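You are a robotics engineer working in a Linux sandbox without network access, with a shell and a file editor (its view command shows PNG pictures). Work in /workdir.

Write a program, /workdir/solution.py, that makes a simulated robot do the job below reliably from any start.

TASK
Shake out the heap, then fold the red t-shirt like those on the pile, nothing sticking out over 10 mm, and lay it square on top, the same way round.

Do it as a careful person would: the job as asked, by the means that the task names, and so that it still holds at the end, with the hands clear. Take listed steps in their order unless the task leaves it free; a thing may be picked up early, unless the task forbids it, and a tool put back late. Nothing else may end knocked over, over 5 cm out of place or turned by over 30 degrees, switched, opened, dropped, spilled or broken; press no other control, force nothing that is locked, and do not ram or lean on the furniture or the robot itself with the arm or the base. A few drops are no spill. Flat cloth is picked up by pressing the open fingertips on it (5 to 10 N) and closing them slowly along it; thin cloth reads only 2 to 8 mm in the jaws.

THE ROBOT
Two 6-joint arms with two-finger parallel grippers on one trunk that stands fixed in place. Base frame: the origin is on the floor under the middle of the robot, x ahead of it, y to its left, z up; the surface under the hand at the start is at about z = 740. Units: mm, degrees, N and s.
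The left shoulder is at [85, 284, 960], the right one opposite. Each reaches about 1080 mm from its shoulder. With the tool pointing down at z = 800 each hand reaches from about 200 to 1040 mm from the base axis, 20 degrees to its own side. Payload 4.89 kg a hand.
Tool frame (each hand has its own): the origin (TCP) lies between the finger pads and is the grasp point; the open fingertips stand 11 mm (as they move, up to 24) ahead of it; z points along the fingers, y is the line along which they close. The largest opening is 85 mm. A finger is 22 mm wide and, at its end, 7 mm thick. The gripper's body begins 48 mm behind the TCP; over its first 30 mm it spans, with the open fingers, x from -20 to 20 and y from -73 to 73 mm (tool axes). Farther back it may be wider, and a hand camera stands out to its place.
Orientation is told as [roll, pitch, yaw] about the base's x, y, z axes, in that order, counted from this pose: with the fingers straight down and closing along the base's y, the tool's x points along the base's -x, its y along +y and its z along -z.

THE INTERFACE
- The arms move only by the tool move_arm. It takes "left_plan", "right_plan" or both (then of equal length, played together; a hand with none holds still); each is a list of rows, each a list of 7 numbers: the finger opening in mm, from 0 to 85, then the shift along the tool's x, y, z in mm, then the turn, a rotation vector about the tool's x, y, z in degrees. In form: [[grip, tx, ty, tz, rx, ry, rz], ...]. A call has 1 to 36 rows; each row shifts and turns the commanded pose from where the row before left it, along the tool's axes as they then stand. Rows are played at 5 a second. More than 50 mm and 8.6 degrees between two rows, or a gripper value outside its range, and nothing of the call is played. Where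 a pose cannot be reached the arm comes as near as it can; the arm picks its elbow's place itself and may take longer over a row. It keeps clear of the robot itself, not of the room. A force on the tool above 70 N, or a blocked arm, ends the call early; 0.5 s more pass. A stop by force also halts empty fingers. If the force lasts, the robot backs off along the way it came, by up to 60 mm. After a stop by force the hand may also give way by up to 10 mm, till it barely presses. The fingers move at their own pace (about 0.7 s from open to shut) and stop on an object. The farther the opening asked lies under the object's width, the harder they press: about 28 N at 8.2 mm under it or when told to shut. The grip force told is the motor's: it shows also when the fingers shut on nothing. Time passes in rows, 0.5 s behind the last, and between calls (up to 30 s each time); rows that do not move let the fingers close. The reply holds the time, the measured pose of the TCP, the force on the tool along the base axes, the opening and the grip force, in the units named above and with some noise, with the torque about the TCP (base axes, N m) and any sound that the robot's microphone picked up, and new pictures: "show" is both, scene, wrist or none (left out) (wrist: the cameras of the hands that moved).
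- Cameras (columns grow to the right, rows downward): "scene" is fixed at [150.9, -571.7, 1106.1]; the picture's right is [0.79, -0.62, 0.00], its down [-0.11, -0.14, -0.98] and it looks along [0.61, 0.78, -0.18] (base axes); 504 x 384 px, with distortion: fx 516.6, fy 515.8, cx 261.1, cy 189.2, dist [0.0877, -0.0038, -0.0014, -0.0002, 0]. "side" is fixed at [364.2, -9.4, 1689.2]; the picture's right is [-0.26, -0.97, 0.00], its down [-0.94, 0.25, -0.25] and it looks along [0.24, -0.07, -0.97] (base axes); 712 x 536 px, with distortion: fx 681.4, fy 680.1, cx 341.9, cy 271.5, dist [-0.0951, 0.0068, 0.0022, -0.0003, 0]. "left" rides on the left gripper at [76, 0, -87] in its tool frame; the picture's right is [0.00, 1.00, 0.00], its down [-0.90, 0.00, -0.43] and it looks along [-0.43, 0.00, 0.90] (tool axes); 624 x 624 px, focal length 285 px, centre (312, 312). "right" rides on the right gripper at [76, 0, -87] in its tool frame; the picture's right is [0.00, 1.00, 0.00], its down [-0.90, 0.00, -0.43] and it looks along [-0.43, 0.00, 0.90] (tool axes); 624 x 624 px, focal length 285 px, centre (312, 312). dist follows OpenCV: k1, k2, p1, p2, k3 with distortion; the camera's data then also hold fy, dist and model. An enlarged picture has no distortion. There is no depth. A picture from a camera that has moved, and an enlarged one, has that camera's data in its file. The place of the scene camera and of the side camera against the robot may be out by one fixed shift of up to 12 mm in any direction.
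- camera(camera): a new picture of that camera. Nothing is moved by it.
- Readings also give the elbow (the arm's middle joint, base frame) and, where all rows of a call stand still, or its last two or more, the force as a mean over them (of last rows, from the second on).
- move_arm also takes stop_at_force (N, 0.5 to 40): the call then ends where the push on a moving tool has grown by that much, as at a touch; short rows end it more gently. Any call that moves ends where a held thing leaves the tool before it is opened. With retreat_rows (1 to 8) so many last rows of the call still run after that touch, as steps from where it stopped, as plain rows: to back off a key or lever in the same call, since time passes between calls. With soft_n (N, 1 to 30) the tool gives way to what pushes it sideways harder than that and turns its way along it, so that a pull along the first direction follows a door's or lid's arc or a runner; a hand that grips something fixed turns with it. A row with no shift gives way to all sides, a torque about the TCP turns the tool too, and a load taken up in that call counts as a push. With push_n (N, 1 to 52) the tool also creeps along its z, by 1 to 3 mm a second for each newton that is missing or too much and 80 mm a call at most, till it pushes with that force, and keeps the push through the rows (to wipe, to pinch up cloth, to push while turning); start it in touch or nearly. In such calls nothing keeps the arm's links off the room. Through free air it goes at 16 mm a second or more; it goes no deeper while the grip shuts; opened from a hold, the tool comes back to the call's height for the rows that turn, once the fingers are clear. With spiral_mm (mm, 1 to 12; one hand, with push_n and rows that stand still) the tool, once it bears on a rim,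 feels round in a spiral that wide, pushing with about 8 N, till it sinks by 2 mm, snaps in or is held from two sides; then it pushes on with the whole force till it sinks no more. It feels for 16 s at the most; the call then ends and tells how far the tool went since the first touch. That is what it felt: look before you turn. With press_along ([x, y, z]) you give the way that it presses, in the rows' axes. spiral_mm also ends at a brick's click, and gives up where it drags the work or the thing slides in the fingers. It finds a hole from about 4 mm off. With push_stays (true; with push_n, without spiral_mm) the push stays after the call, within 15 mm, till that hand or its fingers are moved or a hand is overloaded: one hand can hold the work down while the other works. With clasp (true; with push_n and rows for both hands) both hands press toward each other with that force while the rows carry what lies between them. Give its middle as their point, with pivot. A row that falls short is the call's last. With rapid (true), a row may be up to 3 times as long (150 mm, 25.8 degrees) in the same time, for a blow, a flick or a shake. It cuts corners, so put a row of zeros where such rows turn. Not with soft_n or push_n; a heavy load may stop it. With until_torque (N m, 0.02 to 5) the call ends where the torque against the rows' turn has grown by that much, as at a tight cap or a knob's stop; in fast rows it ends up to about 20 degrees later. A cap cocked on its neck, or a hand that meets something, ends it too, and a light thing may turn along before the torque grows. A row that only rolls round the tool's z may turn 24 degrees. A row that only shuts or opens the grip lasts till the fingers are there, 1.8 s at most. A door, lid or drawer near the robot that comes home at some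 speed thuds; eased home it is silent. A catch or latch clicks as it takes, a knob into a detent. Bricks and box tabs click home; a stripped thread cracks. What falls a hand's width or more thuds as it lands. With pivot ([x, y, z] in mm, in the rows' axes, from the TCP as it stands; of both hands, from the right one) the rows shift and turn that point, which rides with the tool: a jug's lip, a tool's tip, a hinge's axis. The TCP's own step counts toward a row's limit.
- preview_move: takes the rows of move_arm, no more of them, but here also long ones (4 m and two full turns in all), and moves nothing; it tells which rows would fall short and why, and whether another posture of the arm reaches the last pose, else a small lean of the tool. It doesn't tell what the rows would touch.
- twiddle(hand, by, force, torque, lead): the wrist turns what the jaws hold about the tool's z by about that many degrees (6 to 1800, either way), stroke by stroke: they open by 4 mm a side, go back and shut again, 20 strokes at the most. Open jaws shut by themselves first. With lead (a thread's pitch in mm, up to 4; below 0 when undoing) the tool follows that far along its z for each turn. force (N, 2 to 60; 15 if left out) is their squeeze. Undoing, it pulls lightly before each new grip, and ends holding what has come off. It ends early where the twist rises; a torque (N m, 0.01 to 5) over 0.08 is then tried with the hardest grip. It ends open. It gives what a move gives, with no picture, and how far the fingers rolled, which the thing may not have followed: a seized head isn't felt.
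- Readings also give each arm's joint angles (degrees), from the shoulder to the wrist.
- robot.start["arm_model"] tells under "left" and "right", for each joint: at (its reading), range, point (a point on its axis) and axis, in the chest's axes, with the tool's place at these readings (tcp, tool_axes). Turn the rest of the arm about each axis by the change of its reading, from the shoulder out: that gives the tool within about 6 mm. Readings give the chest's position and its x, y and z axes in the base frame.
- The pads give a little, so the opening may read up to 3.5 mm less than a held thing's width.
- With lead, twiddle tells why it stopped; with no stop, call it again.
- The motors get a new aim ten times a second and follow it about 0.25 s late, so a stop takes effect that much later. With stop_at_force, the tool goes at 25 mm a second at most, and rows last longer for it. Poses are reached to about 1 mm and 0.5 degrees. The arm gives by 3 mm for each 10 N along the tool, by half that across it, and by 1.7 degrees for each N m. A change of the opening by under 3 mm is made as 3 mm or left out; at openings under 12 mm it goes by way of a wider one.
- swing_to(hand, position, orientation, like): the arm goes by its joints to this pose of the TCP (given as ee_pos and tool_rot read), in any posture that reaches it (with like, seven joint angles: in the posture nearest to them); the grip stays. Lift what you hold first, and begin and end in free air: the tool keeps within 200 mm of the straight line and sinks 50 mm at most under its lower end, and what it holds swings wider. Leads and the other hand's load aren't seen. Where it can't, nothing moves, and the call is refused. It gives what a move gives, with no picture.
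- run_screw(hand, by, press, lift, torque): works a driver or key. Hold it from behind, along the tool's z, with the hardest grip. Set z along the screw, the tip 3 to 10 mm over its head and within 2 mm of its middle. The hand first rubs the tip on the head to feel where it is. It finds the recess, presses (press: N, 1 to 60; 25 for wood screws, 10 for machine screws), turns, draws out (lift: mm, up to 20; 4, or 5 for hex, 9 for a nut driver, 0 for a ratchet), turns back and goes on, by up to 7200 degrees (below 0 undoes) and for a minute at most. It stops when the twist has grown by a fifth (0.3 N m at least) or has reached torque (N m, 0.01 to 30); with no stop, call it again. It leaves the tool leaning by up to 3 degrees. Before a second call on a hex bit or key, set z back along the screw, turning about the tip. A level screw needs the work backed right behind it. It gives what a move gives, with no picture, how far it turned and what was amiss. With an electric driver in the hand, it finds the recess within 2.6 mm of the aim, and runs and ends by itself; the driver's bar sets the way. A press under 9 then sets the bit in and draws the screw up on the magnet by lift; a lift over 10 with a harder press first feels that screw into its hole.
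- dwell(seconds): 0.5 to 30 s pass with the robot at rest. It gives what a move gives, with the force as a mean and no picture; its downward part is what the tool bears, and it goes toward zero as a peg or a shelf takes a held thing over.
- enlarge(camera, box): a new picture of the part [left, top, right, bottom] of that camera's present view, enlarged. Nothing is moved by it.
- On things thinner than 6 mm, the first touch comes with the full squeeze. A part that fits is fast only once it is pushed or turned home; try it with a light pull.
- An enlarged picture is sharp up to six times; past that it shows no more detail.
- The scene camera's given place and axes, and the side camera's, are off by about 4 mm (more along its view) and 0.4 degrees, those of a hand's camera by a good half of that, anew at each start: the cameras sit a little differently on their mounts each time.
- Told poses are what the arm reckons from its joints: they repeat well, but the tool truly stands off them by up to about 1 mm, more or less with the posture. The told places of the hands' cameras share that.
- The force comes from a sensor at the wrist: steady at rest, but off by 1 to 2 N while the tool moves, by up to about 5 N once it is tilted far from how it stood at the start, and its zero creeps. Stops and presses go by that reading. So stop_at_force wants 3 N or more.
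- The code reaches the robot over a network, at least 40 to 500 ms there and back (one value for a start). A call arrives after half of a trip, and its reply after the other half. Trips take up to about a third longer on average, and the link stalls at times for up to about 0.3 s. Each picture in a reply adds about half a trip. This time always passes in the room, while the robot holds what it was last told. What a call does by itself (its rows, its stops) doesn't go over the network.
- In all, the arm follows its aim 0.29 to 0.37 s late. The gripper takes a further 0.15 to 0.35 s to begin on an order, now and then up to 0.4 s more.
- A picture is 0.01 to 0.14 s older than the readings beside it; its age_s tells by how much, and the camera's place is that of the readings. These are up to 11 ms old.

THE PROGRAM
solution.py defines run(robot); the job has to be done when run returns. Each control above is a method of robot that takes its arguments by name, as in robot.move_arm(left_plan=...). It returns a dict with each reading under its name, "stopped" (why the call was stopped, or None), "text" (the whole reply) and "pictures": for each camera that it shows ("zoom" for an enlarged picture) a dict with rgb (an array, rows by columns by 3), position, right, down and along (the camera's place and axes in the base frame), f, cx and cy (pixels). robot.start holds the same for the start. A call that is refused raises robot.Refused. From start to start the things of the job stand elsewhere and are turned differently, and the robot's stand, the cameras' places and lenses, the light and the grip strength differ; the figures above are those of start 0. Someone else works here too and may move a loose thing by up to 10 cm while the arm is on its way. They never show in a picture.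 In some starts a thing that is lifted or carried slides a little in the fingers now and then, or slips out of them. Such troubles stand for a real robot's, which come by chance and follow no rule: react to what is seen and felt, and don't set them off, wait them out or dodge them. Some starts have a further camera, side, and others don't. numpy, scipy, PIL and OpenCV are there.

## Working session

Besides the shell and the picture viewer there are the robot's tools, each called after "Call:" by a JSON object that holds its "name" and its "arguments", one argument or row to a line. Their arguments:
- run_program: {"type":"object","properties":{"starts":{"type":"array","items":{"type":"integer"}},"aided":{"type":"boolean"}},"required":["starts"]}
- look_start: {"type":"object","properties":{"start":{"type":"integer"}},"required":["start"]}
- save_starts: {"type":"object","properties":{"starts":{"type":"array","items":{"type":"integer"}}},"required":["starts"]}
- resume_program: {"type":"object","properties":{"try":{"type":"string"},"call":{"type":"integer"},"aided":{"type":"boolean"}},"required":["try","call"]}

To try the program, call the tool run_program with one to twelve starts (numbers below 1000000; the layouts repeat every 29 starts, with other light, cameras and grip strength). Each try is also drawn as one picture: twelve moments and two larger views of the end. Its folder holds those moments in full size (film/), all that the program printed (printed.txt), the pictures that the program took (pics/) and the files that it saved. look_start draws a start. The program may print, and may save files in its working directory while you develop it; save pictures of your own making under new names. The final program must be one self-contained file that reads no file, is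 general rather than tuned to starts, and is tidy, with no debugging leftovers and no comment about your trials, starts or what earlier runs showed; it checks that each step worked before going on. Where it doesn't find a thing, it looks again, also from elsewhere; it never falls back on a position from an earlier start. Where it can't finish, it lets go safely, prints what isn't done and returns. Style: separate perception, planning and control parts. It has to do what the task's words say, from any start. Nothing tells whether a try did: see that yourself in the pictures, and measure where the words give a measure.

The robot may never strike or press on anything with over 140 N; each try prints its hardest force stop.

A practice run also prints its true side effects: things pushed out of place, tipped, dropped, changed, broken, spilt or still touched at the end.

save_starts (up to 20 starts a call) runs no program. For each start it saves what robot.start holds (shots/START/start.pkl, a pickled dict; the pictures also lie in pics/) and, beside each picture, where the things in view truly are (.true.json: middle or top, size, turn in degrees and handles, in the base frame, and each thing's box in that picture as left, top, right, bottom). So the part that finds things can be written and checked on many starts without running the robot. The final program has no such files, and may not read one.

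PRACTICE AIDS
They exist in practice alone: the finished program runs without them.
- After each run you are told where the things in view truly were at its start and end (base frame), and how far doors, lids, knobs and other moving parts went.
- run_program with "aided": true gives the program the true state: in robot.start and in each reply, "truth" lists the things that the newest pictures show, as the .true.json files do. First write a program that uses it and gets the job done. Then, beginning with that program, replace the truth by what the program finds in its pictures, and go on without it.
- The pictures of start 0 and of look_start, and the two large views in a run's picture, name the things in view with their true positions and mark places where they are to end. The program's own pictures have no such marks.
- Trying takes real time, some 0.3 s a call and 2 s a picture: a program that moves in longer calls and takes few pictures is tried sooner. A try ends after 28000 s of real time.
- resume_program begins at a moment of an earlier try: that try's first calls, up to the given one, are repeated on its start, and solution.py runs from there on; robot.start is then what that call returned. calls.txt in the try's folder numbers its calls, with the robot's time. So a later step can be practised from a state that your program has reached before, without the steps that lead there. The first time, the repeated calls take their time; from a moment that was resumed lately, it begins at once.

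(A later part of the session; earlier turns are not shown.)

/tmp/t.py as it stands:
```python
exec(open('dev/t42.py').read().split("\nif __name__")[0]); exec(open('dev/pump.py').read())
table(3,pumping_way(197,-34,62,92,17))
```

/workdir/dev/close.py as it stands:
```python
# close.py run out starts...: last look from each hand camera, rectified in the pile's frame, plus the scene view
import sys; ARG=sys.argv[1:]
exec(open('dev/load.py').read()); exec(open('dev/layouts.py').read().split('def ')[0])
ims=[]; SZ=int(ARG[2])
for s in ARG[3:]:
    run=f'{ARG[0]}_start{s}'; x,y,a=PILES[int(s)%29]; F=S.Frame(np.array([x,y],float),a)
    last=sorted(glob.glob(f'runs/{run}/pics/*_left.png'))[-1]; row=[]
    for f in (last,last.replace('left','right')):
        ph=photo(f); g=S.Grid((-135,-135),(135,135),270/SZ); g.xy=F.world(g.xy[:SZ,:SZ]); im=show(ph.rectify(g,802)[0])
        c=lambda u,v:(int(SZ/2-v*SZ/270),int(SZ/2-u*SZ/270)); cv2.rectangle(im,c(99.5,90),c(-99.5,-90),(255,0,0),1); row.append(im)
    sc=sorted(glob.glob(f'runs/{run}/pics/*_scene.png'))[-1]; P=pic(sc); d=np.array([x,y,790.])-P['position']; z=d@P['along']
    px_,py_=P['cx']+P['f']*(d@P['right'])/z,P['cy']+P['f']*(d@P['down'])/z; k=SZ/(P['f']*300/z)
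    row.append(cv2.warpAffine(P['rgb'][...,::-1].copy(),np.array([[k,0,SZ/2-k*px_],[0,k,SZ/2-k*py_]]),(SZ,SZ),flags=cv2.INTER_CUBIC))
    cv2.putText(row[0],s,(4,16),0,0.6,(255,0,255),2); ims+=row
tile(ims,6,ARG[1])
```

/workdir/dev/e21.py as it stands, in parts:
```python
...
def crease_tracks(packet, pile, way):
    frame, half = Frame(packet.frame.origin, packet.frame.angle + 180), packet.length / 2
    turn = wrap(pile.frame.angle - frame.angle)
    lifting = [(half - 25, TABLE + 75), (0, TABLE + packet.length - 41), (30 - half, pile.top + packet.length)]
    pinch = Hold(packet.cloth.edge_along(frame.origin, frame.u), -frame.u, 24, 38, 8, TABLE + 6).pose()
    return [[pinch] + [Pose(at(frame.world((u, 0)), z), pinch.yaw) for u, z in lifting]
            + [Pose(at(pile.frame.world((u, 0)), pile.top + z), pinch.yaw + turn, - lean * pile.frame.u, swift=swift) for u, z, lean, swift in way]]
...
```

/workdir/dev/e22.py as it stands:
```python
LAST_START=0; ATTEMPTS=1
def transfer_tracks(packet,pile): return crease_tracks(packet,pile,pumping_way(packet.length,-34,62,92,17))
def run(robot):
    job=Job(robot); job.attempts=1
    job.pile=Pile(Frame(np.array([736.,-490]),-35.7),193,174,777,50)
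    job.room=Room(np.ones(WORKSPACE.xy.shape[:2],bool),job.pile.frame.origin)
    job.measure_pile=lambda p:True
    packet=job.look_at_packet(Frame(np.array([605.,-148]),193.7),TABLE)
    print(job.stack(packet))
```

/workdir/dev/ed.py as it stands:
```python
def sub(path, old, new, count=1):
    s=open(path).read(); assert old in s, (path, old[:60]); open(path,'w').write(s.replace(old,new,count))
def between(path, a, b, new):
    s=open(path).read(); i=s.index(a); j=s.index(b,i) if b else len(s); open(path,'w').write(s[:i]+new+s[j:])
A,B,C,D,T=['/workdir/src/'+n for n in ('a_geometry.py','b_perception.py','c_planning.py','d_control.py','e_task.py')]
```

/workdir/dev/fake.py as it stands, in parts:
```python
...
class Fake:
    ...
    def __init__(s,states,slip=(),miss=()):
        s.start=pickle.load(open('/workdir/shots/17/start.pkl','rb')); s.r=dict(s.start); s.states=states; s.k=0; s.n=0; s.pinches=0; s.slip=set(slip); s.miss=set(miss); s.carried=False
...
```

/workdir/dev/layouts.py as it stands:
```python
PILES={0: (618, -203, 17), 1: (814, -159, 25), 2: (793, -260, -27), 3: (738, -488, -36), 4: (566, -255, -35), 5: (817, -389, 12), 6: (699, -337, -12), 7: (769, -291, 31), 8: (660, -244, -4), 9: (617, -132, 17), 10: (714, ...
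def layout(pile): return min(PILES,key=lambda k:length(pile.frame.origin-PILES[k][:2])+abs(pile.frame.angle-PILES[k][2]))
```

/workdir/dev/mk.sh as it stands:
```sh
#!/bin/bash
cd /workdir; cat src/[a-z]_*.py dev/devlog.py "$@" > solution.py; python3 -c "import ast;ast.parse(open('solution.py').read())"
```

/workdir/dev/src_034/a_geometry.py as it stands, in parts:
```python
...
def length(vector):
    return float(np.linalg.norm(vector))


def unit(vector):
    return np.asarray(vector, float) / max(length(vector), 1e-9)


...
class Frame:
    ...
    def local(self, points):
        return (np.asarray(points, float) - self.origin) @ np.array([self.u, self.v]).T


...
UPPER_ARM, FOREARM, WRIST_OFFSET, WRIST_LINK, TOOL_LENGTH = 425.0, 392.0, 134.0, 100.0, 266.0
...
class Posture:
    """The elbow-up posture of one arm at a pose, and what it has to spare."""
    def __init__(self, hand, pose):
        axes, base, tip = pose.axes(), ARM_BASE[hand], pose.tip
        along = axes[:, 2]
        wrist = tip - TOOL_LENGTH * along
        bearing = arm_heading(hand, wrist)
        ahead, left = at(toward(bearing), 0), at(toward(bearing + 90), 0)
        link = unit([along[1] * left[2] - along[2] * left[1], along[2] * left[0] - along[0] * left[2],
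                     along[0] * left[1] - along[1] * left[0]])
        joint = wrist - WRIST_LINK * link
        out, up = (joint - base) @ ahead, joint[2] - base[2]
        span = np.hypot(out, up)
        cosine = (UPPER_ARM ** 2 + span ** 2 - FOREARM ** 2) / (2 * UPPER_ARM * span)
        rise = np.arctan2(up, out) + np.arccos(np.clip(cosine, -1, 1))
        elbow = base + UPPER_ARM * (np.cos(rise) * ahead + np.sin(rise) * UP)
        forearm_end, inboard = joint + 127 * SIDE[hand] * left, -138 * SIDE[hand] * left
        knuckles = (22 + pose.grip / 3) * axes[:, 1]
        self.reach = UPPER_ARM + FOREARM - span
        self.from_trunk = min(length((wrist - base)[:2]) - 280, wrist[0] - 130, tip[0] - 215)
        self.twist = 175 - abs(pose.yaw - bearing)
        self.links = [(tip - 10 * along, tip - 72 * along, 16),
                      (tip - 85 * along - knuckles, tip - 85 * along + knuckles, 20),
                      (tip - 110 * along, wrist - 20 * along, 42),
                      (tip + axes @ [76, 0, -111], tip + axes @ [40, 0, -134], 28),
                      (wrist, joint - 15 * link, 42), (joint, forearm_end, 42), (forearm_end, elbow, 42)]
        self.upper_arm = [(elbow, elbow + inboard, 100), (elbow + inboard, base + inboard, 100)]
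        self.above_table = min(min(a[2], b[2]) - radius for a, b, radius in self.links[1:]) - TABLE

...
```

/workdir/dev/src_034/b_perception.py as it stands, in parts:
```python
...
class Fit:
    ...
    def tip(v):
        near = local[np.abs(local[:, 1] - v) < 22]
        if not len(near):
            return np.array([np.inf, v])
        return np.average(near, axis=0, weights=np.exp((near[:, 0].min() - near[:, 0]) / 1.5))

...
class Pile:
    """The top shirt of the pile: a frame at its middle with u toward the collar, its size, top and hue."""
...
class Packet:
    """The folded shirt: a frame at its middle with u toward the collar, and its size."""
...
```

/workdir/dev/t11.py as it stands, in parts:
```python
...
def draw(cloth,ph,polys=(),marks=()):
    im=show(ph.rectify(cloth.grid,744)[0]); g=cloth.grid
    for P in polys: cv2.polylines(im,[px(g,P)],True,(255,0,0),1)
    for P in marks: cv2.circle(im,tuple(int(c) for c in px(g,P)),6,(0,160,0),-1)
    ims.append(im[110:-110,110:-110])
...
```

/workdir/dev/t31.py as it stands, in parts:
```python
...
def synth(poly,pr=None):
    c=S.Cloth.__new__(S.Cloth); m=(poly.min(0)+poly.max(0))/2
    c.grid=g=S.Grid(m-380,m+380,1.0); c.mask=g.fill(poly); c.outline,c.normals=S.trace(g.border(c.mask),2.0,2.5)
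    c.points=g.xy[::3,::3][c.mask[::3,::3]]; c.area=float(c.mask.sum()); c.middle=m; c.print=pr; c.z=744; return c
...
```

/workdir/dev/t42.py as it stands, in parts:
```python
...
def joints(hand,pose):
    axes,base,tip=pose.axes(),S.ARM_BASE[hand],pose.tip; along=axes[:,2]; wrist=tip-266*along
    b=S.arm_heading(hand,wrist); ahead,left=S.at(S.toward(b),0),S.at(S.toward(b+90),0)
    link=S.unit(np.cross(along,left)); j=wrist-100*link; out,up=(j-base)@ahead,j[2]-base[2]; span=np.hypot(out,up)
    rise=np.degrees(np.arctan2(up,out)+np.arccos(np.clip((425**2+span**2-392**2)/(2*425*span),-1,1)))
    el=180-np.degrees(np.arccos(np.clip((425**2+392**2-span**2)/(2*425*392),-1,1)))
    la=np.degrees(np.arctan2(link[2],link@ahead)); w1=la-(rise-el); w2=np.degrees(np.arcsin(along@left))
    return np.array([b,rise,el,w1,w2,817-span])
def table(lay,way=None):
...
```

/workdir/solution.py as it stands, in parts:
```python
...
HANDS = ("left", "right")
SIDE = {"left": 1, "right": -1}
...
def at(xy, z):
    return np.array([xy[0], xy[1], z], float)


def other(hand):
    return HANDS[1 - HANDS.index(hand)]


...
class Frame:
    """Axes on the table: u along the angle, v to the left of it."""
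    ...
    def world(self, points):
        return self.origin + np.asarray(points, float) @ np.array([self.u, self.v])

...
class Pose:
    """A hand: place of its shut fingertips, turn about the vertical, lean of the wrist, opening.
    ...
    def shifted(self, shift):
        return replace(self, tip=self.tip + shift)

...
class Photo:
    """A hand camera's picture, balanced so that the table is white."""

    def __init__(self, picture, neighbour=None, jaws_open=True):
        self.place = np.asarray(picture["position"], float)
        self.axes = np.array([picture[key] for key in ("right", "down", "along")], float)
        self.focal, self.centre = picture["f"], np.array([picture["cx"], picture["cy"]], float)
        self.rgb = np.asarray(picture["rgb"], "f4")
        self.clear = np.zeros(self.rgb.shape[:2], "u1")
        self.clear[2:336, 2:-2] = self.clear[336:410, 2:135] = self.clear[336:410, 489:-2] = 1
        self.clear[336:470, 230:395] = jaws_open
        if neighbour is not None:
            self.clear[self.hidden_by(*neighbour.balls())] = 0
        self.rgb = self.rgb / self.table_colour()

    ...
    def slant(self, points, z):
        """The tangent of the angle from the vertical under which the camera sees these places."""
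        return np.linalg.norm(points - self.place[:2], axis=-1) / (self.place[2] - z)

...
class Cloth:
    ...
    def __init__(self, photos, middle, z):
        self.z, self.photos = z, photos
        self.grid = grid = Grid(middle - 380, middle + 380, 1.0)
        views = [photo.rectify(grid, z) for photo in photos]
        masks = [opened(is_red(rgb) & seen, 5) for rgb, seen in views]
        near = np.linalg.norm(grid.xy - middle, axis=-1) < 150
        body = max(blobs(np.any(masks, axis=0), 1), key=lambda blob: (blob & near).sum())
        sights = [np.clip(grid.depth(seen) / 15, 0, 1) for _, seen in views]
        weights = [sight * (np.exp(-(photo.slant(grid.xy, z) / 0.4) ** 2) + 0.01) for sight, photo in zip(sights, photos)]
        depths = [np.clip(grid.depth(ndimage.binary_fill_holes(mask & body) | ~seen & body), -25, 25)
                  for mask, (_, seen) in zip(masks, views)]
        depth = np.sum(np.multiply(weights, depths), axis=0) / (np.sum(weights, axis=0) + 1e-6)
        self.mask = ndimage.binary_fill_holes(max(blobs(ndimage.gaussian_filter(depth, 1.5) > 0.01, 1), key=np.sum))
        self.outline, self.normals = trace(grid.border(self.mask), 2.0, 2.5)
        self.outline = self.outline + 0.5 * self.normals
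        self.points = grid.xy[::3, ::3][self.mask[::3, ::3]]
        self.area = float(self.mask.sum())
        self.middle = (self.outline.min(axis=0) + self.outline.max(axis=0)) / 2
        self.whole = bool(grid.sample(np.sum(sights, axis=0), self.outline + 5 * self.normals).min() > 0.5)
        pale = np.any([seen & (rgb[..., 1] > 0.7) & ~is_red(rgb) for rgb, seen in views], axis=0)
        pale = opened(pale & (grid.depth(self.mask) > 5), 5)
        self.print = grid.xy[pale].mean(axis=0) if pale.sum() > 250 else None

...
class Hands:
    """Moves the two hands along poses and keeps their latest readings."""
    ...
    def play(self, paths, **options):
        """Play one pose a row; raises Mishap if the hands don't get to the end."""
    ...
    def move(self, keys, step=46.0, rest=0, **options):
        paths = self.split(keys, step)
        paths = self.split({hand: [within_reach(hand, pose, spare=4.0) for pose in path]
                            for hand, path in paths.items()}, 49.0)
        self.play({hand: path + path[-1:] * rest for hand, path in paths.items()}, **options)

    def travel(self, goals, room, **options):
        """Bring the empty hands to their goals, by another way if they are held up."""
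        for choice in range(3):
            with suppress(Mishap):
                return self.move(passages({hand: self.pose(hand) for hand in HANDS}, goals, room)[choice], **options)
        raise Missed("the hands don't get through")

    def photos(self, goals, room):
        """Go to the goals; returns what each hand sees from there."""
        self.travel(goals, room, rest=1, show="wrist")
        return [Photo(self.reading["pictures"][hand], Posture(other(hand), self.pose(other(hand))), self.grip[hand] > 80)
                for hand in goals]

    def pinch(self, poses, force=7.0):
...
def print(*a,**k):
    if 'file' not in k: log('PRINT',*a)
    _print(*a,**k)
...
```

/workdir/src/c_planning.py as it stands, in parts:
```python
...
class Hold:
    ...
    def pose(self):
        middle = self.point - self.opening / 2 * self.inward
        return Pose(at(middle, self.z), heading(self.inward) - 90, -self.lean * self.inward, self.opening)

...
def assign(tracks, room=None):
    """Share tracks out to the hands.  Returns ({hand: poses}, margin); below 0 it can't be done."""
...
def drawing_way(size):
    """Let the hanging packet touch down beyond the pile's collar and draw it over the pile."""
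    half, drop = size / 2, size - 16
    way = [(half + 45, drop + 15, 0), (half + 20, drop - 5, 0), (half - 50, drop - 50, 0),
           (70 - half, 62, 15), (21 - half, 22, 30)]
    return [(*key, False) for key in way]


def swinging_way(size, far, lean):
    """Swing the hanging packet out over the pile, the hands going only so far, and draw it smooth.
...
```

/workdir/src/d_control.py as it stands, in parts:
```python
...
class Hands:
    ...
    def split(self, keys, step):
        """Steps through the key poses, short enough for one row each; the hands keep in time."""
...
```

View /tmp/c.png

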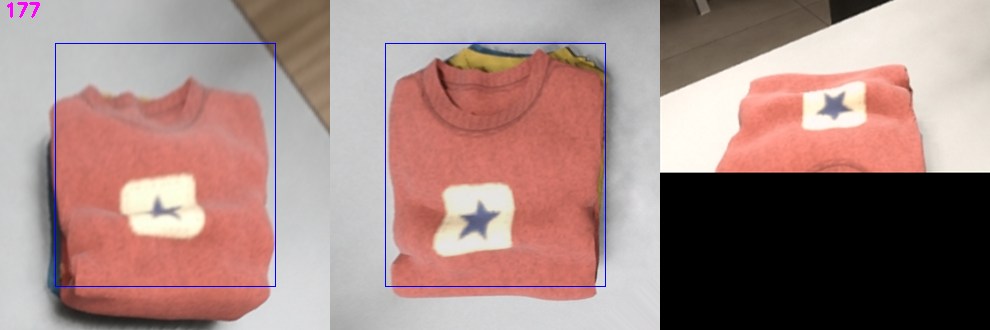

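```bash
cd /workdir && cat > dev/pump.py <<'E'
def pumping_way(size, far, lean):
    drop, end = size - 16, 21 - size / 2 - 4
    swing = [(-90, 30, lean - 17), (-235, 35, lean - 27), (-90, 27, lean - 17), (0, 28, lean), (0, -50, lean), (-10, -115, lean)]
    return ([(far - 10, drop + 28, lean, False)] * 3 + [(far + u, drop + z, tilt, True) for u, z, tilt in swing]
            + [(end + 25, 70, 40, False), (end + 10, 45, 32, False), (end, 22, 30, False)])
E
sed -i 's/-34,62,92,17/-34,62/' dev/e22.py /tmp/t.py && python3 /tmp/t.py && bash dev/mk.sh dev/pump.py dev/e22.py
```

```text
layout 3 margin 57
  l [-124.   70.] lean 46 [ -0.  15.  18. -14.  -2.] spare 79 row 76 17.0
  l [-269.   70.] lean 36 [-1. 19. 27. -2. -1.] spare 181 row 142 10.0
  l [-124.   70.] lean 46 [  1. -19. -27.   2.   1.] spare 79 row 142 10.0
  l [-34.  70.] lean 62 [  0. -18. -23.  11.   2.] spare 24 row 86 17.0
  l [-34.  70.] lean 62 [ 0. -5.  1.  6.  0.] spare 26 row 78 0.0
  l [-44.  70.] lean 62 [-0. -3.  3.  6.  0.] spare 31 row 66 0.0
  r [-124.  -70.] lean 46 [  1.  18.   4. -32.   3.] spare 509 row 76 17.0
  r [-269.  -70.] lean 36 [  8.  22.   7. -25.  -2.] spare 554 row 142 10.0
  r [-124.  -70.] lean 46 [ -8. -22.  -7.  26.   2.] spare 511 row 142 10.0
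  r [-34. -70.] lean 62 [ -2. -19.  -5.  31.  -2.] spare 478 row 86 17.0
  r [-34. -70.] lean 62 [  0. -13.   1.  14.   0.] spare 483 row 78 0.0
  r [-44. -70.] lean 62 [  0. -11.  -0.  11.  -0.] spare 482 row 66 0.0
```

Call:
{"name": "resume_program", "arguments": {
  "try": "035_start177",
  "call": 61,
  "aided": true
}}

```text
start 177: the program ran to its end; ended at 221 s after 12 calls; force stops 0; side effects: none; picture: runs/038_start177/film.png
truly, at the start (base frame, mm): patched red t-shirt middle [847.0, -238.0, 763.0], its own corners (two of the hem, then the upper outer ends) [[759.0, -261.0, 742.0], [831.0, -317.0, 755.0], [906.0, -324.0, 751.0], [809.0, -138.0, 741.0]], the middle of its top edge [955.0, -268.0, 755.0], 24% lying open; pink chalk shaker middle [532.0, 150.0, 760.0], turned -90.0 degrees; green button tube middle [598.0, 188.0, 762.0], turned -90.0 degrees; blue darning wool middle [532.0, 225.0, 761.0], turned -90.0 degrees; folded yellow t-shirt middle [738.0, -488.0, 770.0], turned -126.0 degrees; folded blue t-shirt middle [739.0, -484.0, 750.0], turned -128.0 degrees; long divider middle [745.0, 118.0, 757.0], turned -180.0 degrees; short divider middle [745.0, 83.0, 757.0], turned -180.0 degrees; short divider middle [745.0, 153.0, 757.0], turned -180.0 degrees; long divider middle [745.0, 188.0, 757.0], turned -180.0 degrees; divider holder middle [745.0, 153.0, 746.0], turned -90.0 degrees; short divider middle [745.0, 223.0, 757.0], turned -180.0 degrees
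truly, at the end (base frame, mm): patched red t-shirt middle [725.0, -473.0, 795.0], its own corners (two of the hem, then the upper outer ends) [[806.0, -497.0, 792.0], [754.0, -533.0, 792.0], [747.0, -516.0, 797.0], [778.0, -456.0, 796.0]], the middle of its top edge [815.0, -527.0, 785.0], 29% lying open; folded yellow t-shirt middle [738.0, -488.0, 770.0], turned -126.0 degrees; folded blue t-shirt middle [739.0, -484.0, 750.0], turned -128.0 degrees; number four slice middle [805.0, -799.0, 749.0], turned -180.0 degrees; number two slice middle [925.0, -801.0, 749.0], turned -180.0 degrees; number three slice middle [805.0, -885.0, 749.0], turned -180.0 degrees; number eight slice middle [925.0, -883.0, 749.0], turned -180.0 degrees; hem plate middle [1028.0, -810.0, 744.0], turned 90.0 degrees; turned stem middle [1020.0, -895.0, 756.0], turned 90.0 degrees; short divider middle [745.0, 83.0, 757.0], turned -180.0 degrees
[]
```

```bash
cd /workdir; grep -v TRUE runs/038_start177/log.txt | tail -8 | cut -c1-230; python3 dev/close.py 038 /tmp/c.png 330 177; python3 -c "
import cv2; cv2.imwrite('/tmp/c.png',cv2.imread('/tmp/c.png')[:,:990])"
```

```text
  move 23 t 207.0 real 51 l [742, -408, 974] -126 [-46, 42] e11 w5.3 [-0.3, 0.5, 1.5] r [656, -522, 981] 54 [-55, 30] e5 w3.6 [0.0, 1.0, -0.9]
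  move 6 rapid t 210.1 real 35 l [742, -406, 842] -126 [-46, 42] e0 w5.3 [0.5, 0.4, 2.8] r [659, -522, 842] 54 [-54, 30] e1 w3.6 [-0.3, 0.7, -0.2]
  move 5 t 212.9 real 43 l [712, -385, 799] -126 [-20, 24] e0 w4.8 [0.1, 0.0, 1.1] r [629, -501, 799] 54 [-29, 11] e1 w3.1 [-0.2, 0.6, 0.7]
  move 5 t 215.3 real 19 l [702, -372, 875] -126 [-20, 24] e1 w33.6 [-0.4, 0.7, 0.3] r [614, -495, 874] 54 [-29, 11] e1 w34.4 [-0.5, 0.3, -0.1]
  move 18 t 219.8 real 5 l [715, -273, 1016] 0 [-15, 21] e1 w85.1 [-0.2, 0.9, 0.5] r [787, -615, 987] 0 [0, -8] e0 w84.8 [0.0, 0.5, 0.5]
LOOK 2 area 34532.0 print [ 731.01784829 -471.80168567]
PACKET [ 736. -482.] ang -33.9 L 214 W 184 fill 0.87 out 5.1 lead 13.8 [] onpile [-112.  -83.] [104. 100.] turn 1.8 []
PRINT []
```

View /tmp/c.png

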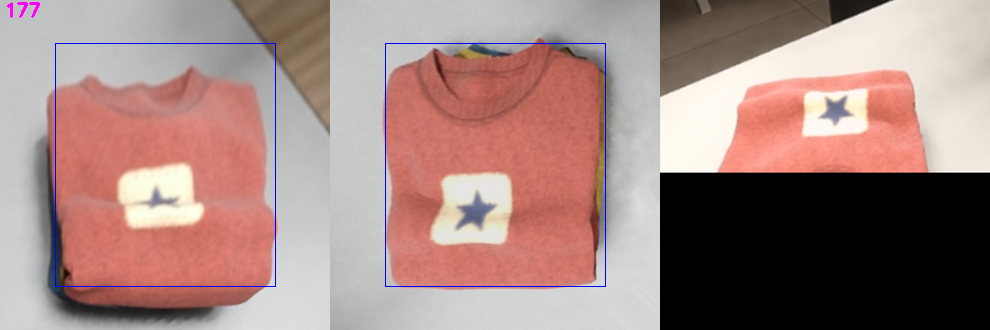

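```bash
cd /workdir && for r in 035_start177 037_start177 038_start177 034_start200 034_start202 034_start180 034_start201 034_start186; do grep TRUE runs/$r/log.txt | tail -1 | grep -o "'top_z.*"; done; tail -9 runs/038_start177/calls.txt;  tail -9 runs/037_start177/calls.txt; ls runs/038_start177/film; grep -v TRUE runs/038_start177/log.txt | head -9 | cut -c1-100; grep -v TRUE runs/037_start177/log.txt | head -9 | cut -c1-100
```

```text
'top_z': 828.0}
'top_z': 823.0}
'top_z': 823.0}
'top_z': 813.0}
'top_z': 818.0}
'top_z': 818.0}
'top_z': 818.0}
'top_z': 817.0}
65 198.2 s move_arm
66 199.8 s move_arm
67 201.5 s move_arm
68 207.0 s move_arm
69 210.1 s move_arm
70 212.9 s move_arm
71 215.3 s move_arm
72 219.8 s move_arm
73 221.0 s camera
65 198.0 s move_arm
66 199.6 s move_arm
67 201.2 s move_arm
68 206.7 s move_arm
69 208.9 s move_arm
70 211.3 s move_arm
71 213.3 s move_arm
72 217.8 s move_arm
73 218.9 s camera
00_183s.png
01_183s.png
02_190s.png
03_190s.png
04_202s.png
05_202s.png
06_213s.png
07_213s.png
08_221s.png
09_221s.png
10_221s.png
11_221s.png
  move 3 t 188.8 real 7 l [659, -26, 950] 0 [0, 10] e1 w84.8 [0.0, 0.7, -0.6] r [658, -269, 951] 0 [
LOOK 1 area 32388.0 print None
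PACKET [ 604. -149.] ang 193.5 L 196 W 187 fill 0.88 out 2.9 lead 11.4 [] onpile [-420.   85.] [-183
  move 28 t 196.5 real 10 l [676, -58, 826] -77 [8, 2] e1 w38.1 [-1.1, 0.3, -0.5] r [711, -197, 826]
  move 3 t 198.2 real 6 l [676, -58, 749] -77 [8, 2] e0 w38.1 [-0.1, -0.6, 0.6] r [711, -197, 749] 1
  move 4 push_n t 199.8 real 14 l [675, -59, 742] -77 [8, 2] e7 w38.4 [0.8, -0.3, 6.3] r [711, -196,
  move 1 t 201.5 real 15 l [675, -60, 746] -77 [8, 2] e4 w7.3 [-1.5, -0.4, 12.6] r [711, -197, 748] 
  move 23 t 207.0 real 51 l [742, -408, 974] -126 [-46, 42] e11 w5.3 [-0.3, 0.5, 1.5] r [656, -522, 
  move 6 rapid t 210.1 real 35 l [742, -406, 842] -126 [-46, 42] e0 w5.3 [0.5, 0.4, 2.8] r [659, -52
  move 3 t 188.8 real 7 l [659, -26, 950] 0 [0, 10] e1 w84.8 [0.1, 0.5, -0.6] r [658, -269, 951] 0 [
LOOK 1 area 32387.0 print None
PACKET [ 605. -149.] ang 193.6 L 196 W 187 fill 0.88 out 3.0 lead 11.3 [] onpile [-420.   85.] [-183
  move 28 t 196.3 real 9 l [676, -58, 826] -76 [8, 2] e1 w38.1 [-0.6, 0.0, -0.5] r [709, -196, 826] 
  move 3 t 198.0 real 6 l [676, -58, 749] -76 [8, 2] e0 w38.1 [0.1, -0.6, 0.4] r [710, -197, 749] 10
  move 4 push_n t 199.6 real 12 l [675, -58, 742] -76 [8, 2] e7 w38.4 [0.6, 0.1, 6.4] r [710, -197, 
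  move 1 t 201.2 real 14 l [676, -60, 746] -76 [8, 2] e4 w6.7 [-1.6, -0.9, 12.6] r [710, -197, 748] 
  move 23 t 206.7 real 68 l [740, -408, 974] -126 [-45, 42] e11 w5.3 [-0.3, 0.9, 1.9] r [659, -523, 
  move 6 rapid t 208.9 real 27 l [742, -406, 843] -126 [-46, 42] e1 w4.8 [0.9, 0.9, 1.5] r [659, -52
```

```bash
cd /workdir && cat > dev/e23.py <<'E'
def run(robot):
    H=Hands(robot); pile=Frame(np.array([736.,-490]),-35.7)
    def P(h,u,lean): 
        s=SIDE[h]; return Pose(at(pile.world((u,70*s)),1000),-126 if s>0 else 54,min(lean,30)*0.25*s*pile.v-lean*pile.u,0)
    H.travel({h:P(h,-124,46) for h in HANDS},None)
    for hs in (('left',),('right',),HANDS):
        for name,(u,l) in (('still',(-124,46)),('far',(-34,62)),('back145',(-269,36)),('back125',(-249,36)),('back125b',(-249,30)),('back145b',(-269,28)),('back145c',(-269,23))):
            if len(hs)==2:
                H.move({h:[P(h,-124,46)] for h in HANDS})
            elif hs==('left',): H.move({'right':[P('right',-124,46).shifted([0,-150,0])]})
            else: H.move({'right':[P('right',-124,46)],'left':[P('left',-124,46).shifted([-50,200,0])]})
            t=H.reading['t']; j=np.array(H.reading[hs[0]+'_joint angles'])
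            try:
                H.play({h:[P(h,u,l),P(h,-124,46)]*9+[P(h,u,l)] for h in hs},rapid=True)
                print(hs,name,'%.1f'%(H.reading['t']-t),(np.array(H.reading[hs[0]+'_joint angles'])-j).round())
            except Mishap as m: print(hs,name,m)
            H.move({h:[P(h,-124,46)] for h in hs})
E
cat src/[a-z]_*.py dev/e23.py > solution.py
```

```text
(no output)
```

Call:
{"name": "run_program", "arguments": {
  "starts": [177],
  "aided": true
}}

```text
start 177: the program ran to its end; ended at 177 s after 64 calls; force stops 0; side effects: none; picture: runs/039_start177/film.png
truly, at the start (base frame, mm): patched red t-shirt middle [847.0, -238.0, 763.0], its own corners (two of the hem, then the upper outer ends) [[759.0, -261.0, 742.0], [831.0, -317.0, 755.0], [906.0, -324.0, 751.0], [809.0, -138.0, 741.0]], the middle of its top edge [955.0, -268.0, 755.0], 24% lying open; pink chalk shaker middle [532.0, 150.0, 760.0], turned -90.0 degrees; green button tube middle [598.0, 188.0, 762.0], turned -90.0 degrees; blue darning wool middle [532.0, 225.0, 761.0], turned -90.0 degrees; folded yellow t-shirt middle [738.0, -488.0, 770.0], turned -126.0 degrees; folded blue t-shirt middle [739.0, -484.0, 750.0], turned -128.0 degrees; long divider middle [745.0, 118.0, 757.0], turned -180.0 degrees; short divider middle [745.0, 83.0, 757.0], turned -180.0 degrees; short divider middle [745.0, 153.0, 757.0], turned -180.0 degrees; long divider middle [745.0, 188.0, 757.0], turned -180.0 degrees; divider holder middle [745.0, 153.0, 746.0], turned -90.0 degrees; short divider middle [745.0, 223.0, 757.0], turned -180.0 degrees
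truly, at the end (base frame, mm): patched red t-shirt middle [847.0, -238.0, 763.0], its own corners (two of the hem, then the upper outer ends) [[759.0, -261.0, 742.0], [831.0, -317.0, 755.0], [906.0, -324.0, 751.0], [809.0, -138.0, 741.0]], the middle of its top edge [955.0, -268.0, 755.0], 24% lying open; folded yellow t-shirt middle [738.0, -488.0, 770.0], turned -126.0 degrees; folded blue t-shirt middle [739.0, -484.0, 750.0], turned -128.0 degrees
('left',) still 4.6 [0. 0. 0. 0. 0. 0. 0.]
('left',) far 5.8 [  0.  18.   0. -24.   9.   3.  -1.]
('left',) back145 5.4 [  1. -19.   0.  27.  -2.  -1.   1.]
('left',) back125 5.6 [  1. -16.   0.  23.  -2.  -1.   1.]
('left',) back125b 5.6 [  0. -16.   0.  18. -12.  -2.   0.]
('left',) back145b 4.8 [  1. -17.   0.  20. -15.  -1.   1.]
('left',) back145c 4.7 [  1. -16.   0.  15. -23.  -2.   1.]
('right',) still 4.7 [ 0.  0.  0. -0.  0. -0.  0.]
('right',) far 5.0 [-2. 18.  0. -5. 28.  1. -5.]
('right',) back145 4.6 [  8. -22.   0.   8. -23.   2.   7.]
('right',) back125 4.7 [  6. -20.   0.   6. -24.   1.   6.]
('right',) back125b 6.2 [  4. -19.   0.   2. -33.  -2.   6.]
('right',) back145b 5.8 [  5. -22.   0.   3. -36.  -2.   7.]
('right',) back145c 7.9 [  4. -20.   0.  -2. -45.  -3.   7.]
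('left', 'right') still 4.6 [ 0.  0.  0. -0. -0.  0.  0.]
('left', 'right') far 5.8 [ -0.  17.   0. -24.   9.   2.  -1.]
('left', 'right') back145 5.4 [  2. -19.   0.  28.  -0.  -0.   1.]
('left', 'right') back125 4.6 [  1. -16.   0.  24.  -2.  -0.   1.]
('left', 'right') back125b 5.2 [  1. -16.   0.  18. -13.  -2.   1.]
('left', 'right') back145b 5.9 [  1. -18.   0.  20. -15.  -2.   1.]
('left', 'right') back145c 7.9 [  1. -16.   0.  15. -24.  -1.   1.]
```

```bash
cd /workdir && cat > dev/pump.py <<'E'
def pumping_way(size, far, lean):
    drop, end = size - 16, 21 - size / 2 - 4
    swing = [(-72, 30, lean - 12), (-202, 35, lean - 23), (-72, 27, lean - 12), (0, 24, lean), (0, -88, lean), (-10, -108, lean)]
    return ([(far - 10, drop + 28, lean, False)] * 3 + [(far + u, drop + z, tilt, True) for u, z, tilt in swing]
            + [(end + 22, 62, 40, False), (end + 10, 42, 32, False), (end, 22, 30, False)])
E
sed -i 's/-34,62/-36,63/' dev/e22.py /tmp/t.py && python3 /tmp/t.py && bash dev/mk.sh dev/pump.py dev/e22.py
```

```text
layout 3 margin 57
  l [-108.   70.] lean 52 [-0. 13. 16. -8. -1.] spare 78 row 60 12.0
  l [-238.   70.] lean 41 [-1. 18. 25. -4. -1.] spare 170 row 127 11.0
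  l [-108.   70.] lean 52 [  1. -18. -25.   4.   1.] spare 78 row 127 11.0
  l [-36.  70.] lean 63 [  0. -15. -21.   6.   1.] spare 27 row 70 12.0
  l [-36.  70.] lean 63 [ 0. -8. -0.  8.  0.] spare 26 row 112 0.0
  l [-46.  70.] lean 63 [-0.  0.  4.  4.  0.] spare 34 row 22 0.0
  r [-108.  -70.] lean 52 [  1.  14.   4. -22.   1.] spare 515 row 60 12.0
  r [-238.  -70.] lean 41 [  7.  21.   7. -26.  -1.] spare 559 row 127 11.0
  r [-108.  -70.] lean 52 [ -7. -22.  -6.  27.   1.] spare 517 row 127 11.0
  r [-36. -70.] lean 63 [ -2. -15.  -5.  22.  -1.] spare 481 row 70 12.0
  r [-36. -70.] lean 63 [  0. -19.  -0.  19.   0.] spare 480 row 112 0.0
  r [-46. -70.] lean 63 [ 0. -3.  1.  4. -0.] spare 484 row 22 0.0
```

Call:
{"name": "resume_program", "arguments": {
  "try": "035_start177",
  "call": 61,
  "aided": true
}}

```text
start 177: the program ran to its end; ended at 219 s after 12 calls; force stops 0; side effects: none; picture: runs/040_start177/film.png
truly, at the start (base frame, mm): patched red t-shirt middle [847.0, -238.0, 763.0], its own corners (two of the hem, then the upper outer ends) [[759.0, -261.0, 742.0], [831.0, -317.0, 755.0], [906.0, -324.0, 751.0], [809.0, -138.0, 741.0]], the middle of its top edge [955.0, -268.0, 755.0], 24% lying open; pink chalk shaker middle [532.0, 150.0, 760.0], turned -90.0 degrees; green button tube middle [598.0, 188.0, 762.0], turned -90.0 degrees; blue darning wool middle [532.0, 225.0, 761.0], turned -90.0 degrees; folded yellow t-shirt middle [738.0, -488.0, 770.0], turned -126.0 degrees; folded blue t-shirt middle [739.0, -484.0, 750.0], turned -128.0 degrees; long divider middle [745.0, 118.0, 757.0], turned -180.0 degrees; short divider middle [745.0, 83.0, 757.0], turned -180.0 degrees; short divider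 middle [745.0, 153.0, 757.0], turned -180.0 degrees; long divider middle [745.0, 188.0, 757.0], turned -180.0 degrees; divider holder middle [745.0, 153.0, 746.0], turned -90.0 degrees; short divider middle [745.0, 223.0, 757.0], turned -180.0 degrees
truly, at the end (base frame, mm): patched red t-shirt middle [736.0, -484.0, 796.0], its own corners (two of the hem, then the upper outer ends) [[818.0, -504.0, 792.0], [750.0, -543.0, 783.0], [761.0, -526.0, 800.0], [791.0, -466.0, 801.0]], the middle of its top edge [824.0, -535.0, 782.0], 29% lying open; folded yellow t-shirt middle [738.0, -488.0, 770.0], turned -126.0 degrees; folded blue t-shirt middle [739.0, -484.0, 750.0], turned -128.0 degrees; number four slice middle [805.0, -799.0, 749.0], turned -180.0 degrees; number two slice middle [925.0, -801.0, 749.0], turned -180.0 degrees; number three slice middle [805.0, -885.0, 749.0], turned -180.0 degrees; number eight slice middle [925.0, -883.0, 749.0], turned -180.0 degrees; hem plate middle [1028.0, -810.0, 744.0], turned 90.0 degrees; turned stem middle [1020.0, -895.0, 756.0], turned 90.0 degrees; short divider middle [745.0, 83.0, 757.0], turned -180.0 degrees
[]
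```

```bash
cd /workdir; grep -v TRUE runs/040_start177/log.txt | tail -8 | cut -c1-230; grep TRUE runs/040_start177/log.txt | tail -1 | grep -o "'top_z.*"; python3 dev/close.py 040 /tmp/c.png 330 177; python3 -c "
import cv2; cv2.imwrite('/tmp/c.png',cv2.imread('/tmp/c.png')[:,:990])"
```

```text
  move 23 t 206.8 real 53 l [740, -406, 975] -126 [-47, 42] e10 w5.3 [-0.1, 0.7, 2.1] r [657, -521, 982] 54 [-56, 31] e3 w3.9 [-0.3, 0.7, -1.0]
  move 6 rapid t 209.1 real 17 l [741, -406, 849] -126 [-47, 43] e1 w5.3 [0.4, 1.2, 2.5] r [657, -521, 849] 54 [-56, 31] e1 w3.6 [-0.6, 0.7, -0.4]
  move 5 t 211.1 real 18 l [712, -385, 799] -126 [-20, 24] e1 w4.8 [0.5, 0.9, 0.7] r [628, -501, 800] 55 [-29, 12] e1 w3.6 [-0.4, 0.5, 0.6]
  move 5 t 213.3 real 12 l [702, -373, 874] -126 [-20, 24] e1 w33.9 [0.1, 1.6, 0.5] r [614, -495, 875] 55 [-29, 12] e1 w34.4 [-0.5, 0.2, -0.4]
  move 18 t 217.8 real 6 l [715, -273, 1016] 0 [-15, 21] e1 w85.1 [-0.2, 0.4, 0.2] r [786, -617, 986] 0 [0, -7] e1 w84.8 [-0.3, 0.2, 0.5]
LOOK 2 area 33997.0 print [ 742.90817572 -484.07931666]
PACKET [ 746. -488.] ang -35.3 L 210 W 183 fill 0.88 out 6.0 lead 9.0 [] onpile [-98. -84.] [112. 100.] turn 0.4 []
PRINT []
'top_z': 817.0}
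```

View /tmp/c.png

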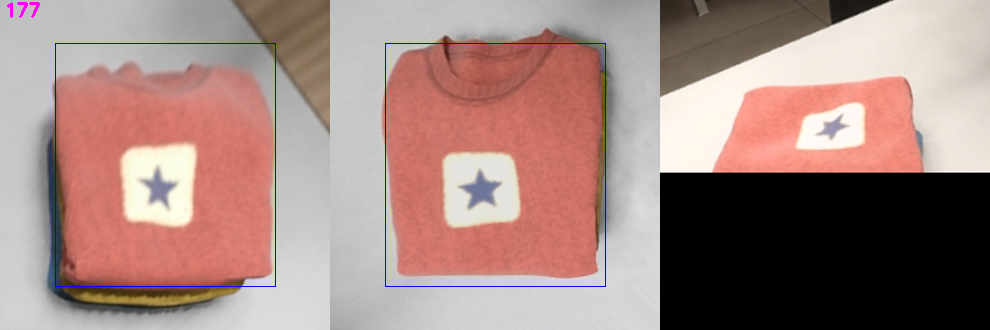

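```bash
cd /workdir && python3 - <<'E'
exec(open('/workdir/dev/ed.py').read())
between(C,'def swinging_way',None,'''def swinging_way(size, far, lean):
    """Swing the hanging packet back and out over the pile, the hands going only so far, and draw it smooth.

    The beats match the packet's own swing, and it is dropped at the top of it.  The wrists do part
    of each stroke, as the elbow of a stretched arm would be too slow.
    """
    drop, end = size - 16, 21 - size / 2 - np.clip(-0.22 * far, 0, 10)
    swing = [(-72, 30, 12), (-202, 35, 23), (-72, 27, 12), (0, 24, 0), (0, -88, 0), (-10, -108, 0)]
    return ([(far - 10, drop + 28, lean, False)] * 3
            + [(far + u, drop + z, lean - straighter, True) for u, z, straighter in swing]
            + [(end + 22, 62, 40, False), (end + 10, 42, 32, False), (end, 22, 30, False)])


def is_easy(plan):
    """Whether the arms stay bent enough for a swing, or upright enough for a slow draw."""
    poses = [(hand, pose) for hand in plan for pose in plan[hand]]
    if any(pose.swift for _, pose in poses):
        return all(Posture(hand, pose).reach > 24 for hand, pose in poses if pose.swift)
    return all(length(pose.lean) < 52 for _, pose in poses)


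def transfer_tracks(packet, pile):
    """Draw the packet onto the pile if both hands reach across it; else swing it from as far out as they get."""
    swings = [swinging_way(packet.length, far, lean) for far, lean in ((0, 52), (-20, 58), (-36, 63), (-50, 63))]
    for way in [drawing_way(packet.length)] + swings:
        tracks = crease_tracks(packet, pile, way)
        plan, margin = assign(tracks)
        if margin > 0 and is_easy(plan):
            break
    return tracks
''')
E
cat > /tmp/t.py <<'E'
exec(open('dev/t42.py').read().split("\nif __name__")[0])
for lay in range(29):
    x,y,an=S.PILES[lay]; pile=S.Pile(S.Frame(np.array([x,y],float),an),193,174,778,50)
    fr=S.Frame(np.array([450.,-50]),5); c=synth(fr.world([(0,-92),(0,92),(197,92),(197,-92)])); P=S.Packet(c,fr.angle+180)
    plan,m=S.assign(S.transfer_tracks(P,pile)); k=[i for i,p in enumerate(plan['left']) if p.swift]
    if k: print(lay,'margin %.0f'%m,'far',pile.frame.local(plan['left'][k[3]].tip[:2])[0].round(),*[np.max([np.abs(joints(h,ps[i])-joints(h,ps[i-1]))[:5] for i in k],0) for h,ps in plan.items()],'last',np.abs(joints('left',plan['left'][k[3]])-joints('left',plan['left'][k[2]]))[:5])
    else: print(lay,'draw lean %.0f'%max(S.length(p.lean) for v in plan.values() for p in v),end='; ')
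E
python3 /tmp/t.py
```

```text
0 draw lean 31; 1 draw lean 31; 2 margin 57 far -0.0 [ 0. 15. 17. 14.  1.] [ 6. 13.  6. 19.  4.] last [ 0. 10. 10. 12.  1.]
3 margin 57 far -36.0 [ 1. 18. 25.  8.  1.] [ 7. 22.  7. 27.  1.] last [ 0. 15. 21.  6.  1.]
4 draw lean 31; 5 margin 48 far -50.0 [ 6. 10. 12. 17.  6.] [10. 20.  9. 29.  3.] last [ 4.  5.  2. 17.  2.]
6 draw lean 48; 7 draw lean 31; 8 draw lean 31; 9 draw lean 31; 10 draw lean 33; 11 draw lean 31; 12 draw lean 31; 13 draw lean 31; 14 draw lean 31; 15 margin 57 far -0.0 [ 1. 16. 19. 13.  0.] [ 8. 13.  4. 19.  5.] last [ 0. 10. 10. 12.  0.]
16 draw lean 31; 17 draw lean 31; 18 draw lean 31; 19 draw lean 33; 20 draw lean 40; 21 draw lean 31; 22 draw lean 31; 23 draw lean 31; 24 draw lean 31; 25 draw lean 32; 26 margin 57 far -0.0 [ 0. 16. 20. 13.  0.] [ 6. 13.  6. 18.  4.] last [ 0. 11. 12. 11.  0.]
27 draw lean 34; 28 margin 57 far 0.0 [ 5. 11. 13. 13.  6.] [ 5. 20.  9. 24.  2.] last [ 2.  9.  8. 12.  6.]
```

```bash
cd /workdir && cat > /tmp/t2.py <<'E'
exec(open('dev/t42.py').read().split("\nif __name__")[0])
print(S.PILES[5],S.PILES[28])
table(5,S.swinging_way(197,0,52))
E
python3 /tmp/t2.py | head -8
```

```text
(817, -389, 12) (757, -364, -1)
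layout 5 margin 57
  l [-72.  70.] lean 41 [ -3.   3.   0. -14.   1.] spare 12 row 60 9.2
  l [-202.   70.] lean 30 [ -7.   5.   1. -18.  -0.] spare 13 row 127 11.6
  l [-72.  70.] lean 41 [ 7. -5. -1. 18.  1.] spare 12 row 127 11.5
  l [ 0. 70.] lean 50 [ 4. -3.  0. 16. -3.] spare 13 row 71 10.2
  l [ 0. 70.] lean 50 [-1. -8. -0.  6.  5.] spare 12 row 112 4.5
  l [-10.  70.] lean 50 [-1. -1.  0.  0.  2.] spare 12 row 23 2.0
```

```bash
cd /workdir && python3 - <<'E'
exec(open('/workdir/dev/ed.py').read())
sub(A,'''        self.reach = UPPER_ARM + FOREARM - span
''','''        self.reach = UPPER_ARM + FOREARM - span
        self.bend = np.degrees(np.arccos(np.clip(unit(elbow - base) @ unit(joint - elbow), -1, 1)))
''')
between(C,'def is_easy','def transfer_tracks','''def is_easy(plan):
    """Whether the hands stay upright enough for a slow draw, or the elbows keep up with a swing."""
    lean = max(length(pose.lean) for poses in plan.values() for pose in poses)
    bends = [[Posture(hand, pose).bend for pose in poses if pose.swift] for hand, poses in plan.items()]
    return lean < 67 and np.abs(np.diff(bends)).max() < 26 if np.size(bends) else lean < 52


''')
E
python3 /tmp/t.py
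```

```text
0 draw lean 31; 1 draw lean 31; 2 margin 57 far -0.0 [ 0. 15. 17. 14.  1.] [ 6. 13.  6. 19.  4.] last [ 0. 10. 10. 12.  1.]
3 margin 57 far -36.0 [ 1. 18. 25.  8.  1.] [ 7. 22.  7. 27.  1.] last [ 0. 15. 21.  6.  1.]
4 draw lean 31; 5 margin 57 far 0.0 [ 7.  8.  1. 19.  5.] [ 7. 16.  9. 20.  5.] last [ 4.  4.  0. 15.  3.]
6 draw lean 48; 7 draw lean 31; 8 draw lean 31; 9 draw lean 31; 10 draw lean 33; 11 draw lean 31; 12 draw lean 31; 13 draw lean 31; 14 draw lean 31; 15 margin 57 far -0.0 [ 1. 16. 19. 13.  0.] [ 8. 13.  4. 19.  5.] last [ 0. 10. 10. 12.  0.]
16 draw lean 31; 17 draw lean 31; 18 draw lean 31; 19 draw lean 33; 20 draw lean 40; 21 draw lean 31; 22 draw lean 31; 23 draw lean 31; 24 draw lean 31; 25 draw lean 32; 26 margin 57 far -0.0 [ 0. 16. 20. 13.  0.] [ 6. 13.  6. 18.  4.] last [ 0. 11. 12. 11.  0.]
27 draw lean 34; 28 margin 57 far 0.0 [ 5. 11. 13. 13.  6.] [ 5. 20.  9. 24.  2.] last [ 2.  9.  8. 12.  6.]
```

```bash
cd /workdir && cat src/[a-z]_*.py > solution.py && awk 'length>120{print FILENAME": "FNR": "length}' src/*.py; python3 - <<'E'
import ast,re,collections
s=open('/workdir/solution.py').read(); t=ast.parse(s)
names=[n.name for n in ast.walk(t) if isinstance(n,(ast.FunctionDef,ast.ClassDef))]+[x.id for n in t.body if isinstance(n,ast.Assign) for tt in n.targets for x in ast.walk(tt) if isinstance(x,ast.Name)]
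names+=[n.attr for n in ast.walk(t) if isinstance(n,ast.Attribute) and isinstance(n.ctx,ast.Store)]
print([n for n in set(names) if len(re.findall(r'\b'+n+r'\b',s))<2])
for f in ast.walk(t):
    if isinstance(f,ast.FunctionDef):
        st={x.id for x in ast.walk(f) if isinstance(x,ast.Name) and isinstance(x.ctx,ast.Store)}|{a.arg for a in f.args.args}
        ld={x.id for x in ast.walk(f) if isinstance(x,ast.Name) and isinstance(x.ctx,ast.Load)}
        if st-ld-{'_','self'}: print(f.name,st-ld)
E
```

```text
src/b_perception.py: 133: 122
src/d_control.py: 93: 121
[]
```

```bash
cd /workdir && python3 - <<'E'
exec(open('/workdir/dev/ed.py').read())
sub(B,'''        weights = [sight * (np.exp(-(photo.slant(grid.xy, z) / 0.4) ** 2) + 0.01) for sight, photo in zip(sights, photos)]
''','''        weights = [sight * (np.exp(-(photo.slant(grid.xy, z) / 0.4) ** 2) + 0.01)
                   for sight, photo in zip(sights, photos)]
''')
sub(D,'''        return [Photo(self.reading["pictures"][hand], Posture(other(hand), self.pose(other(hand))), self.grip[hand] > 80)
                for hand in goals]
''','''        arms = {hand: Posture(hand, self.pose(hand)) for hand in HANDS}
        return [Photo(self.reading["pictures"][hand], arms[other(hand)], self.grip[hand] > 80) for hand in goals]
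''')
sub(B,'''    def __init__(self, picture, neighbour=None, jaws_open=True):''','''    def __init__(self, picture, neighbour=None, jaws_open=True):''')
E
cat src/[a-z]_*.py > solution.py; time python3 dev/fake.py plain miss slip askew stuck 2>&1 | tail -20; cat dev/fake.py | head -70
```

```text
The shirt lies folded on the pile.
plain t 178.19999999999993 state 7 cpu 15
The shirt lies folded on the pile.
miss t 250.99999999999991 state 7 cpu 23
Starting over: the held thing left the tool.
The shirt lies folded on the pile.
slip t 329.2 state 14 cpu 23
Starting over: something sticks out at a side and it lies off the pile's edges.
The shirt lies folded on the pile.
askew t 342.3999999999999 state 14 cpu 25
Not done: the shirt isn't shaken out: it doesn't come to lie flat.
stuck t 1270.3999999999992 state 1 cpu 97
"""Replays recorded pictures to run through the program's code paths offline."""
import sys,os,json,pickle,inspect,cv2,numpy as np,importlib.util,time
from scipy.spatial.transform import Rotation as R
os.makedirs('/tmp/fake',exist_ok=True); os.chdir('/tmp/fake'); os.system('rm -f log.txt v*.png')
spec=importlib.util.spec_from_file_location('sol','/workdir/solution.py'); S=importlib.util.module_from_spec(spec); sys.modules['sol']=S; spec.loader.exec_module(S)
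RUN='/workdir/runs/024_start46/pics/'
def pic(n,h):
    p=json.load(open(f'{RUN}{n:03d}_{h}.json')); p['rgb']=cv2.imread(f'{RUN}{n:03d}_{h}.png')[...,::-1].copy(); return p
class Fake:
    class Refused(Exception): pass
    def __init__(s,states,slip=(),miss=()):
        s.start=pickle.load(open('/workdir/shots/17/start.pkl','rb')); s.r=dict(s.start); s.states=states; s.k=0; s.n=0; s.pinches=0; s.slip=set(slip); s.miss=set(miss); s.carried=False
    def camera(s,**k): return s.r
    def enlarge(s,**k): print(k); return s.r
    def move_arm(s,left_plan=None,right_plan=None,show=None,**o):
        r=s.r=dict(s.r); r['stopped']=None; shut=False
        for h,plan in (('left',left_plan),('right',right_plan)):
            if plan is None: continue
            assert 1<=len(plan)<=36
            A=R.from_euler('xyz',r[h+'_tool_rot'],degrees=True).as_matrix()@S.POINTING_DOWN; p=np.array(r[h+'_ee_pos'],float); k=3 if o.get('rapid') else 1
            for row in plan:
                if np.linalg.norm(row[1:4])>50*k or np.linalg.norm(row[4:])>8.6*k: raise s.Refused(str(row))
                p=p+A@row[1:4]; A=A@R.from_rotvec(row[4:],degrees=True).as_matrix()
            r[h+'_ee_pos']=p.tolist(); r[h+'_tool_rot']=R.from_matrix(A@S.POINTING_DOWN.T).as_euler('xyz',degrees=True).tolist()
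            was=r[h+'_width']; g=plan[-1][0]
            if g==0 and was>5: shut=True
            r[h+'_width']=g if g>0 else (0.2 if s.pinches+1 in s.miss and shut else 2.5 if shut else was); r[h+'_force']=[0,0,o.get('push_n',0)]
            if g==0 and not shut and len(plan)>5:
                s.carried=True
                if s.pinches in s.slip: s.slip.discard(s.pinches); r['stopped']='the held thing left the tool'; r[h+'_width']=0.2
            if g>0 and s.carried: s.carried=False; s.k=min(s.k+1,len(s.states)-1)
        s.pinches+=shut; r['t']=r['t']+1+0.2*len(plan or left_plan)
        if show=='wrist':
            names=[f.function for f in inspect.stack()]
            n=s.states[s.k]
            if 'measure_pile' in names: n=5
            elif 'survey' in names: n=1+s.n%3; s.n+=1
            r['pictures']={h:pic(n,h) for h in S.HANDS}
        return r
G=[6,19,32,45,55,64,73,86]
CASES={'plain':(G,(),()),
       'miss':(G,(),(1,5,7,9,11)),
       'slip':([6,19,19,32,45,55,64]+G,(1,7),()),
       'askew':(G[:-1]+[73]+G[1:],(),()),
       'stuck':([6,19],(),())}
for c in sys.argv[1:]:
    t=time.process_time(); f=Fake(*CASES[c]); S.run(f); print(c,'t',f.r['t'],'state',f.k,'cpu %.0f'%(time.process_time()-t))
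real	3m0.872s
user	2m59.125s
sys	0m5.890s
```

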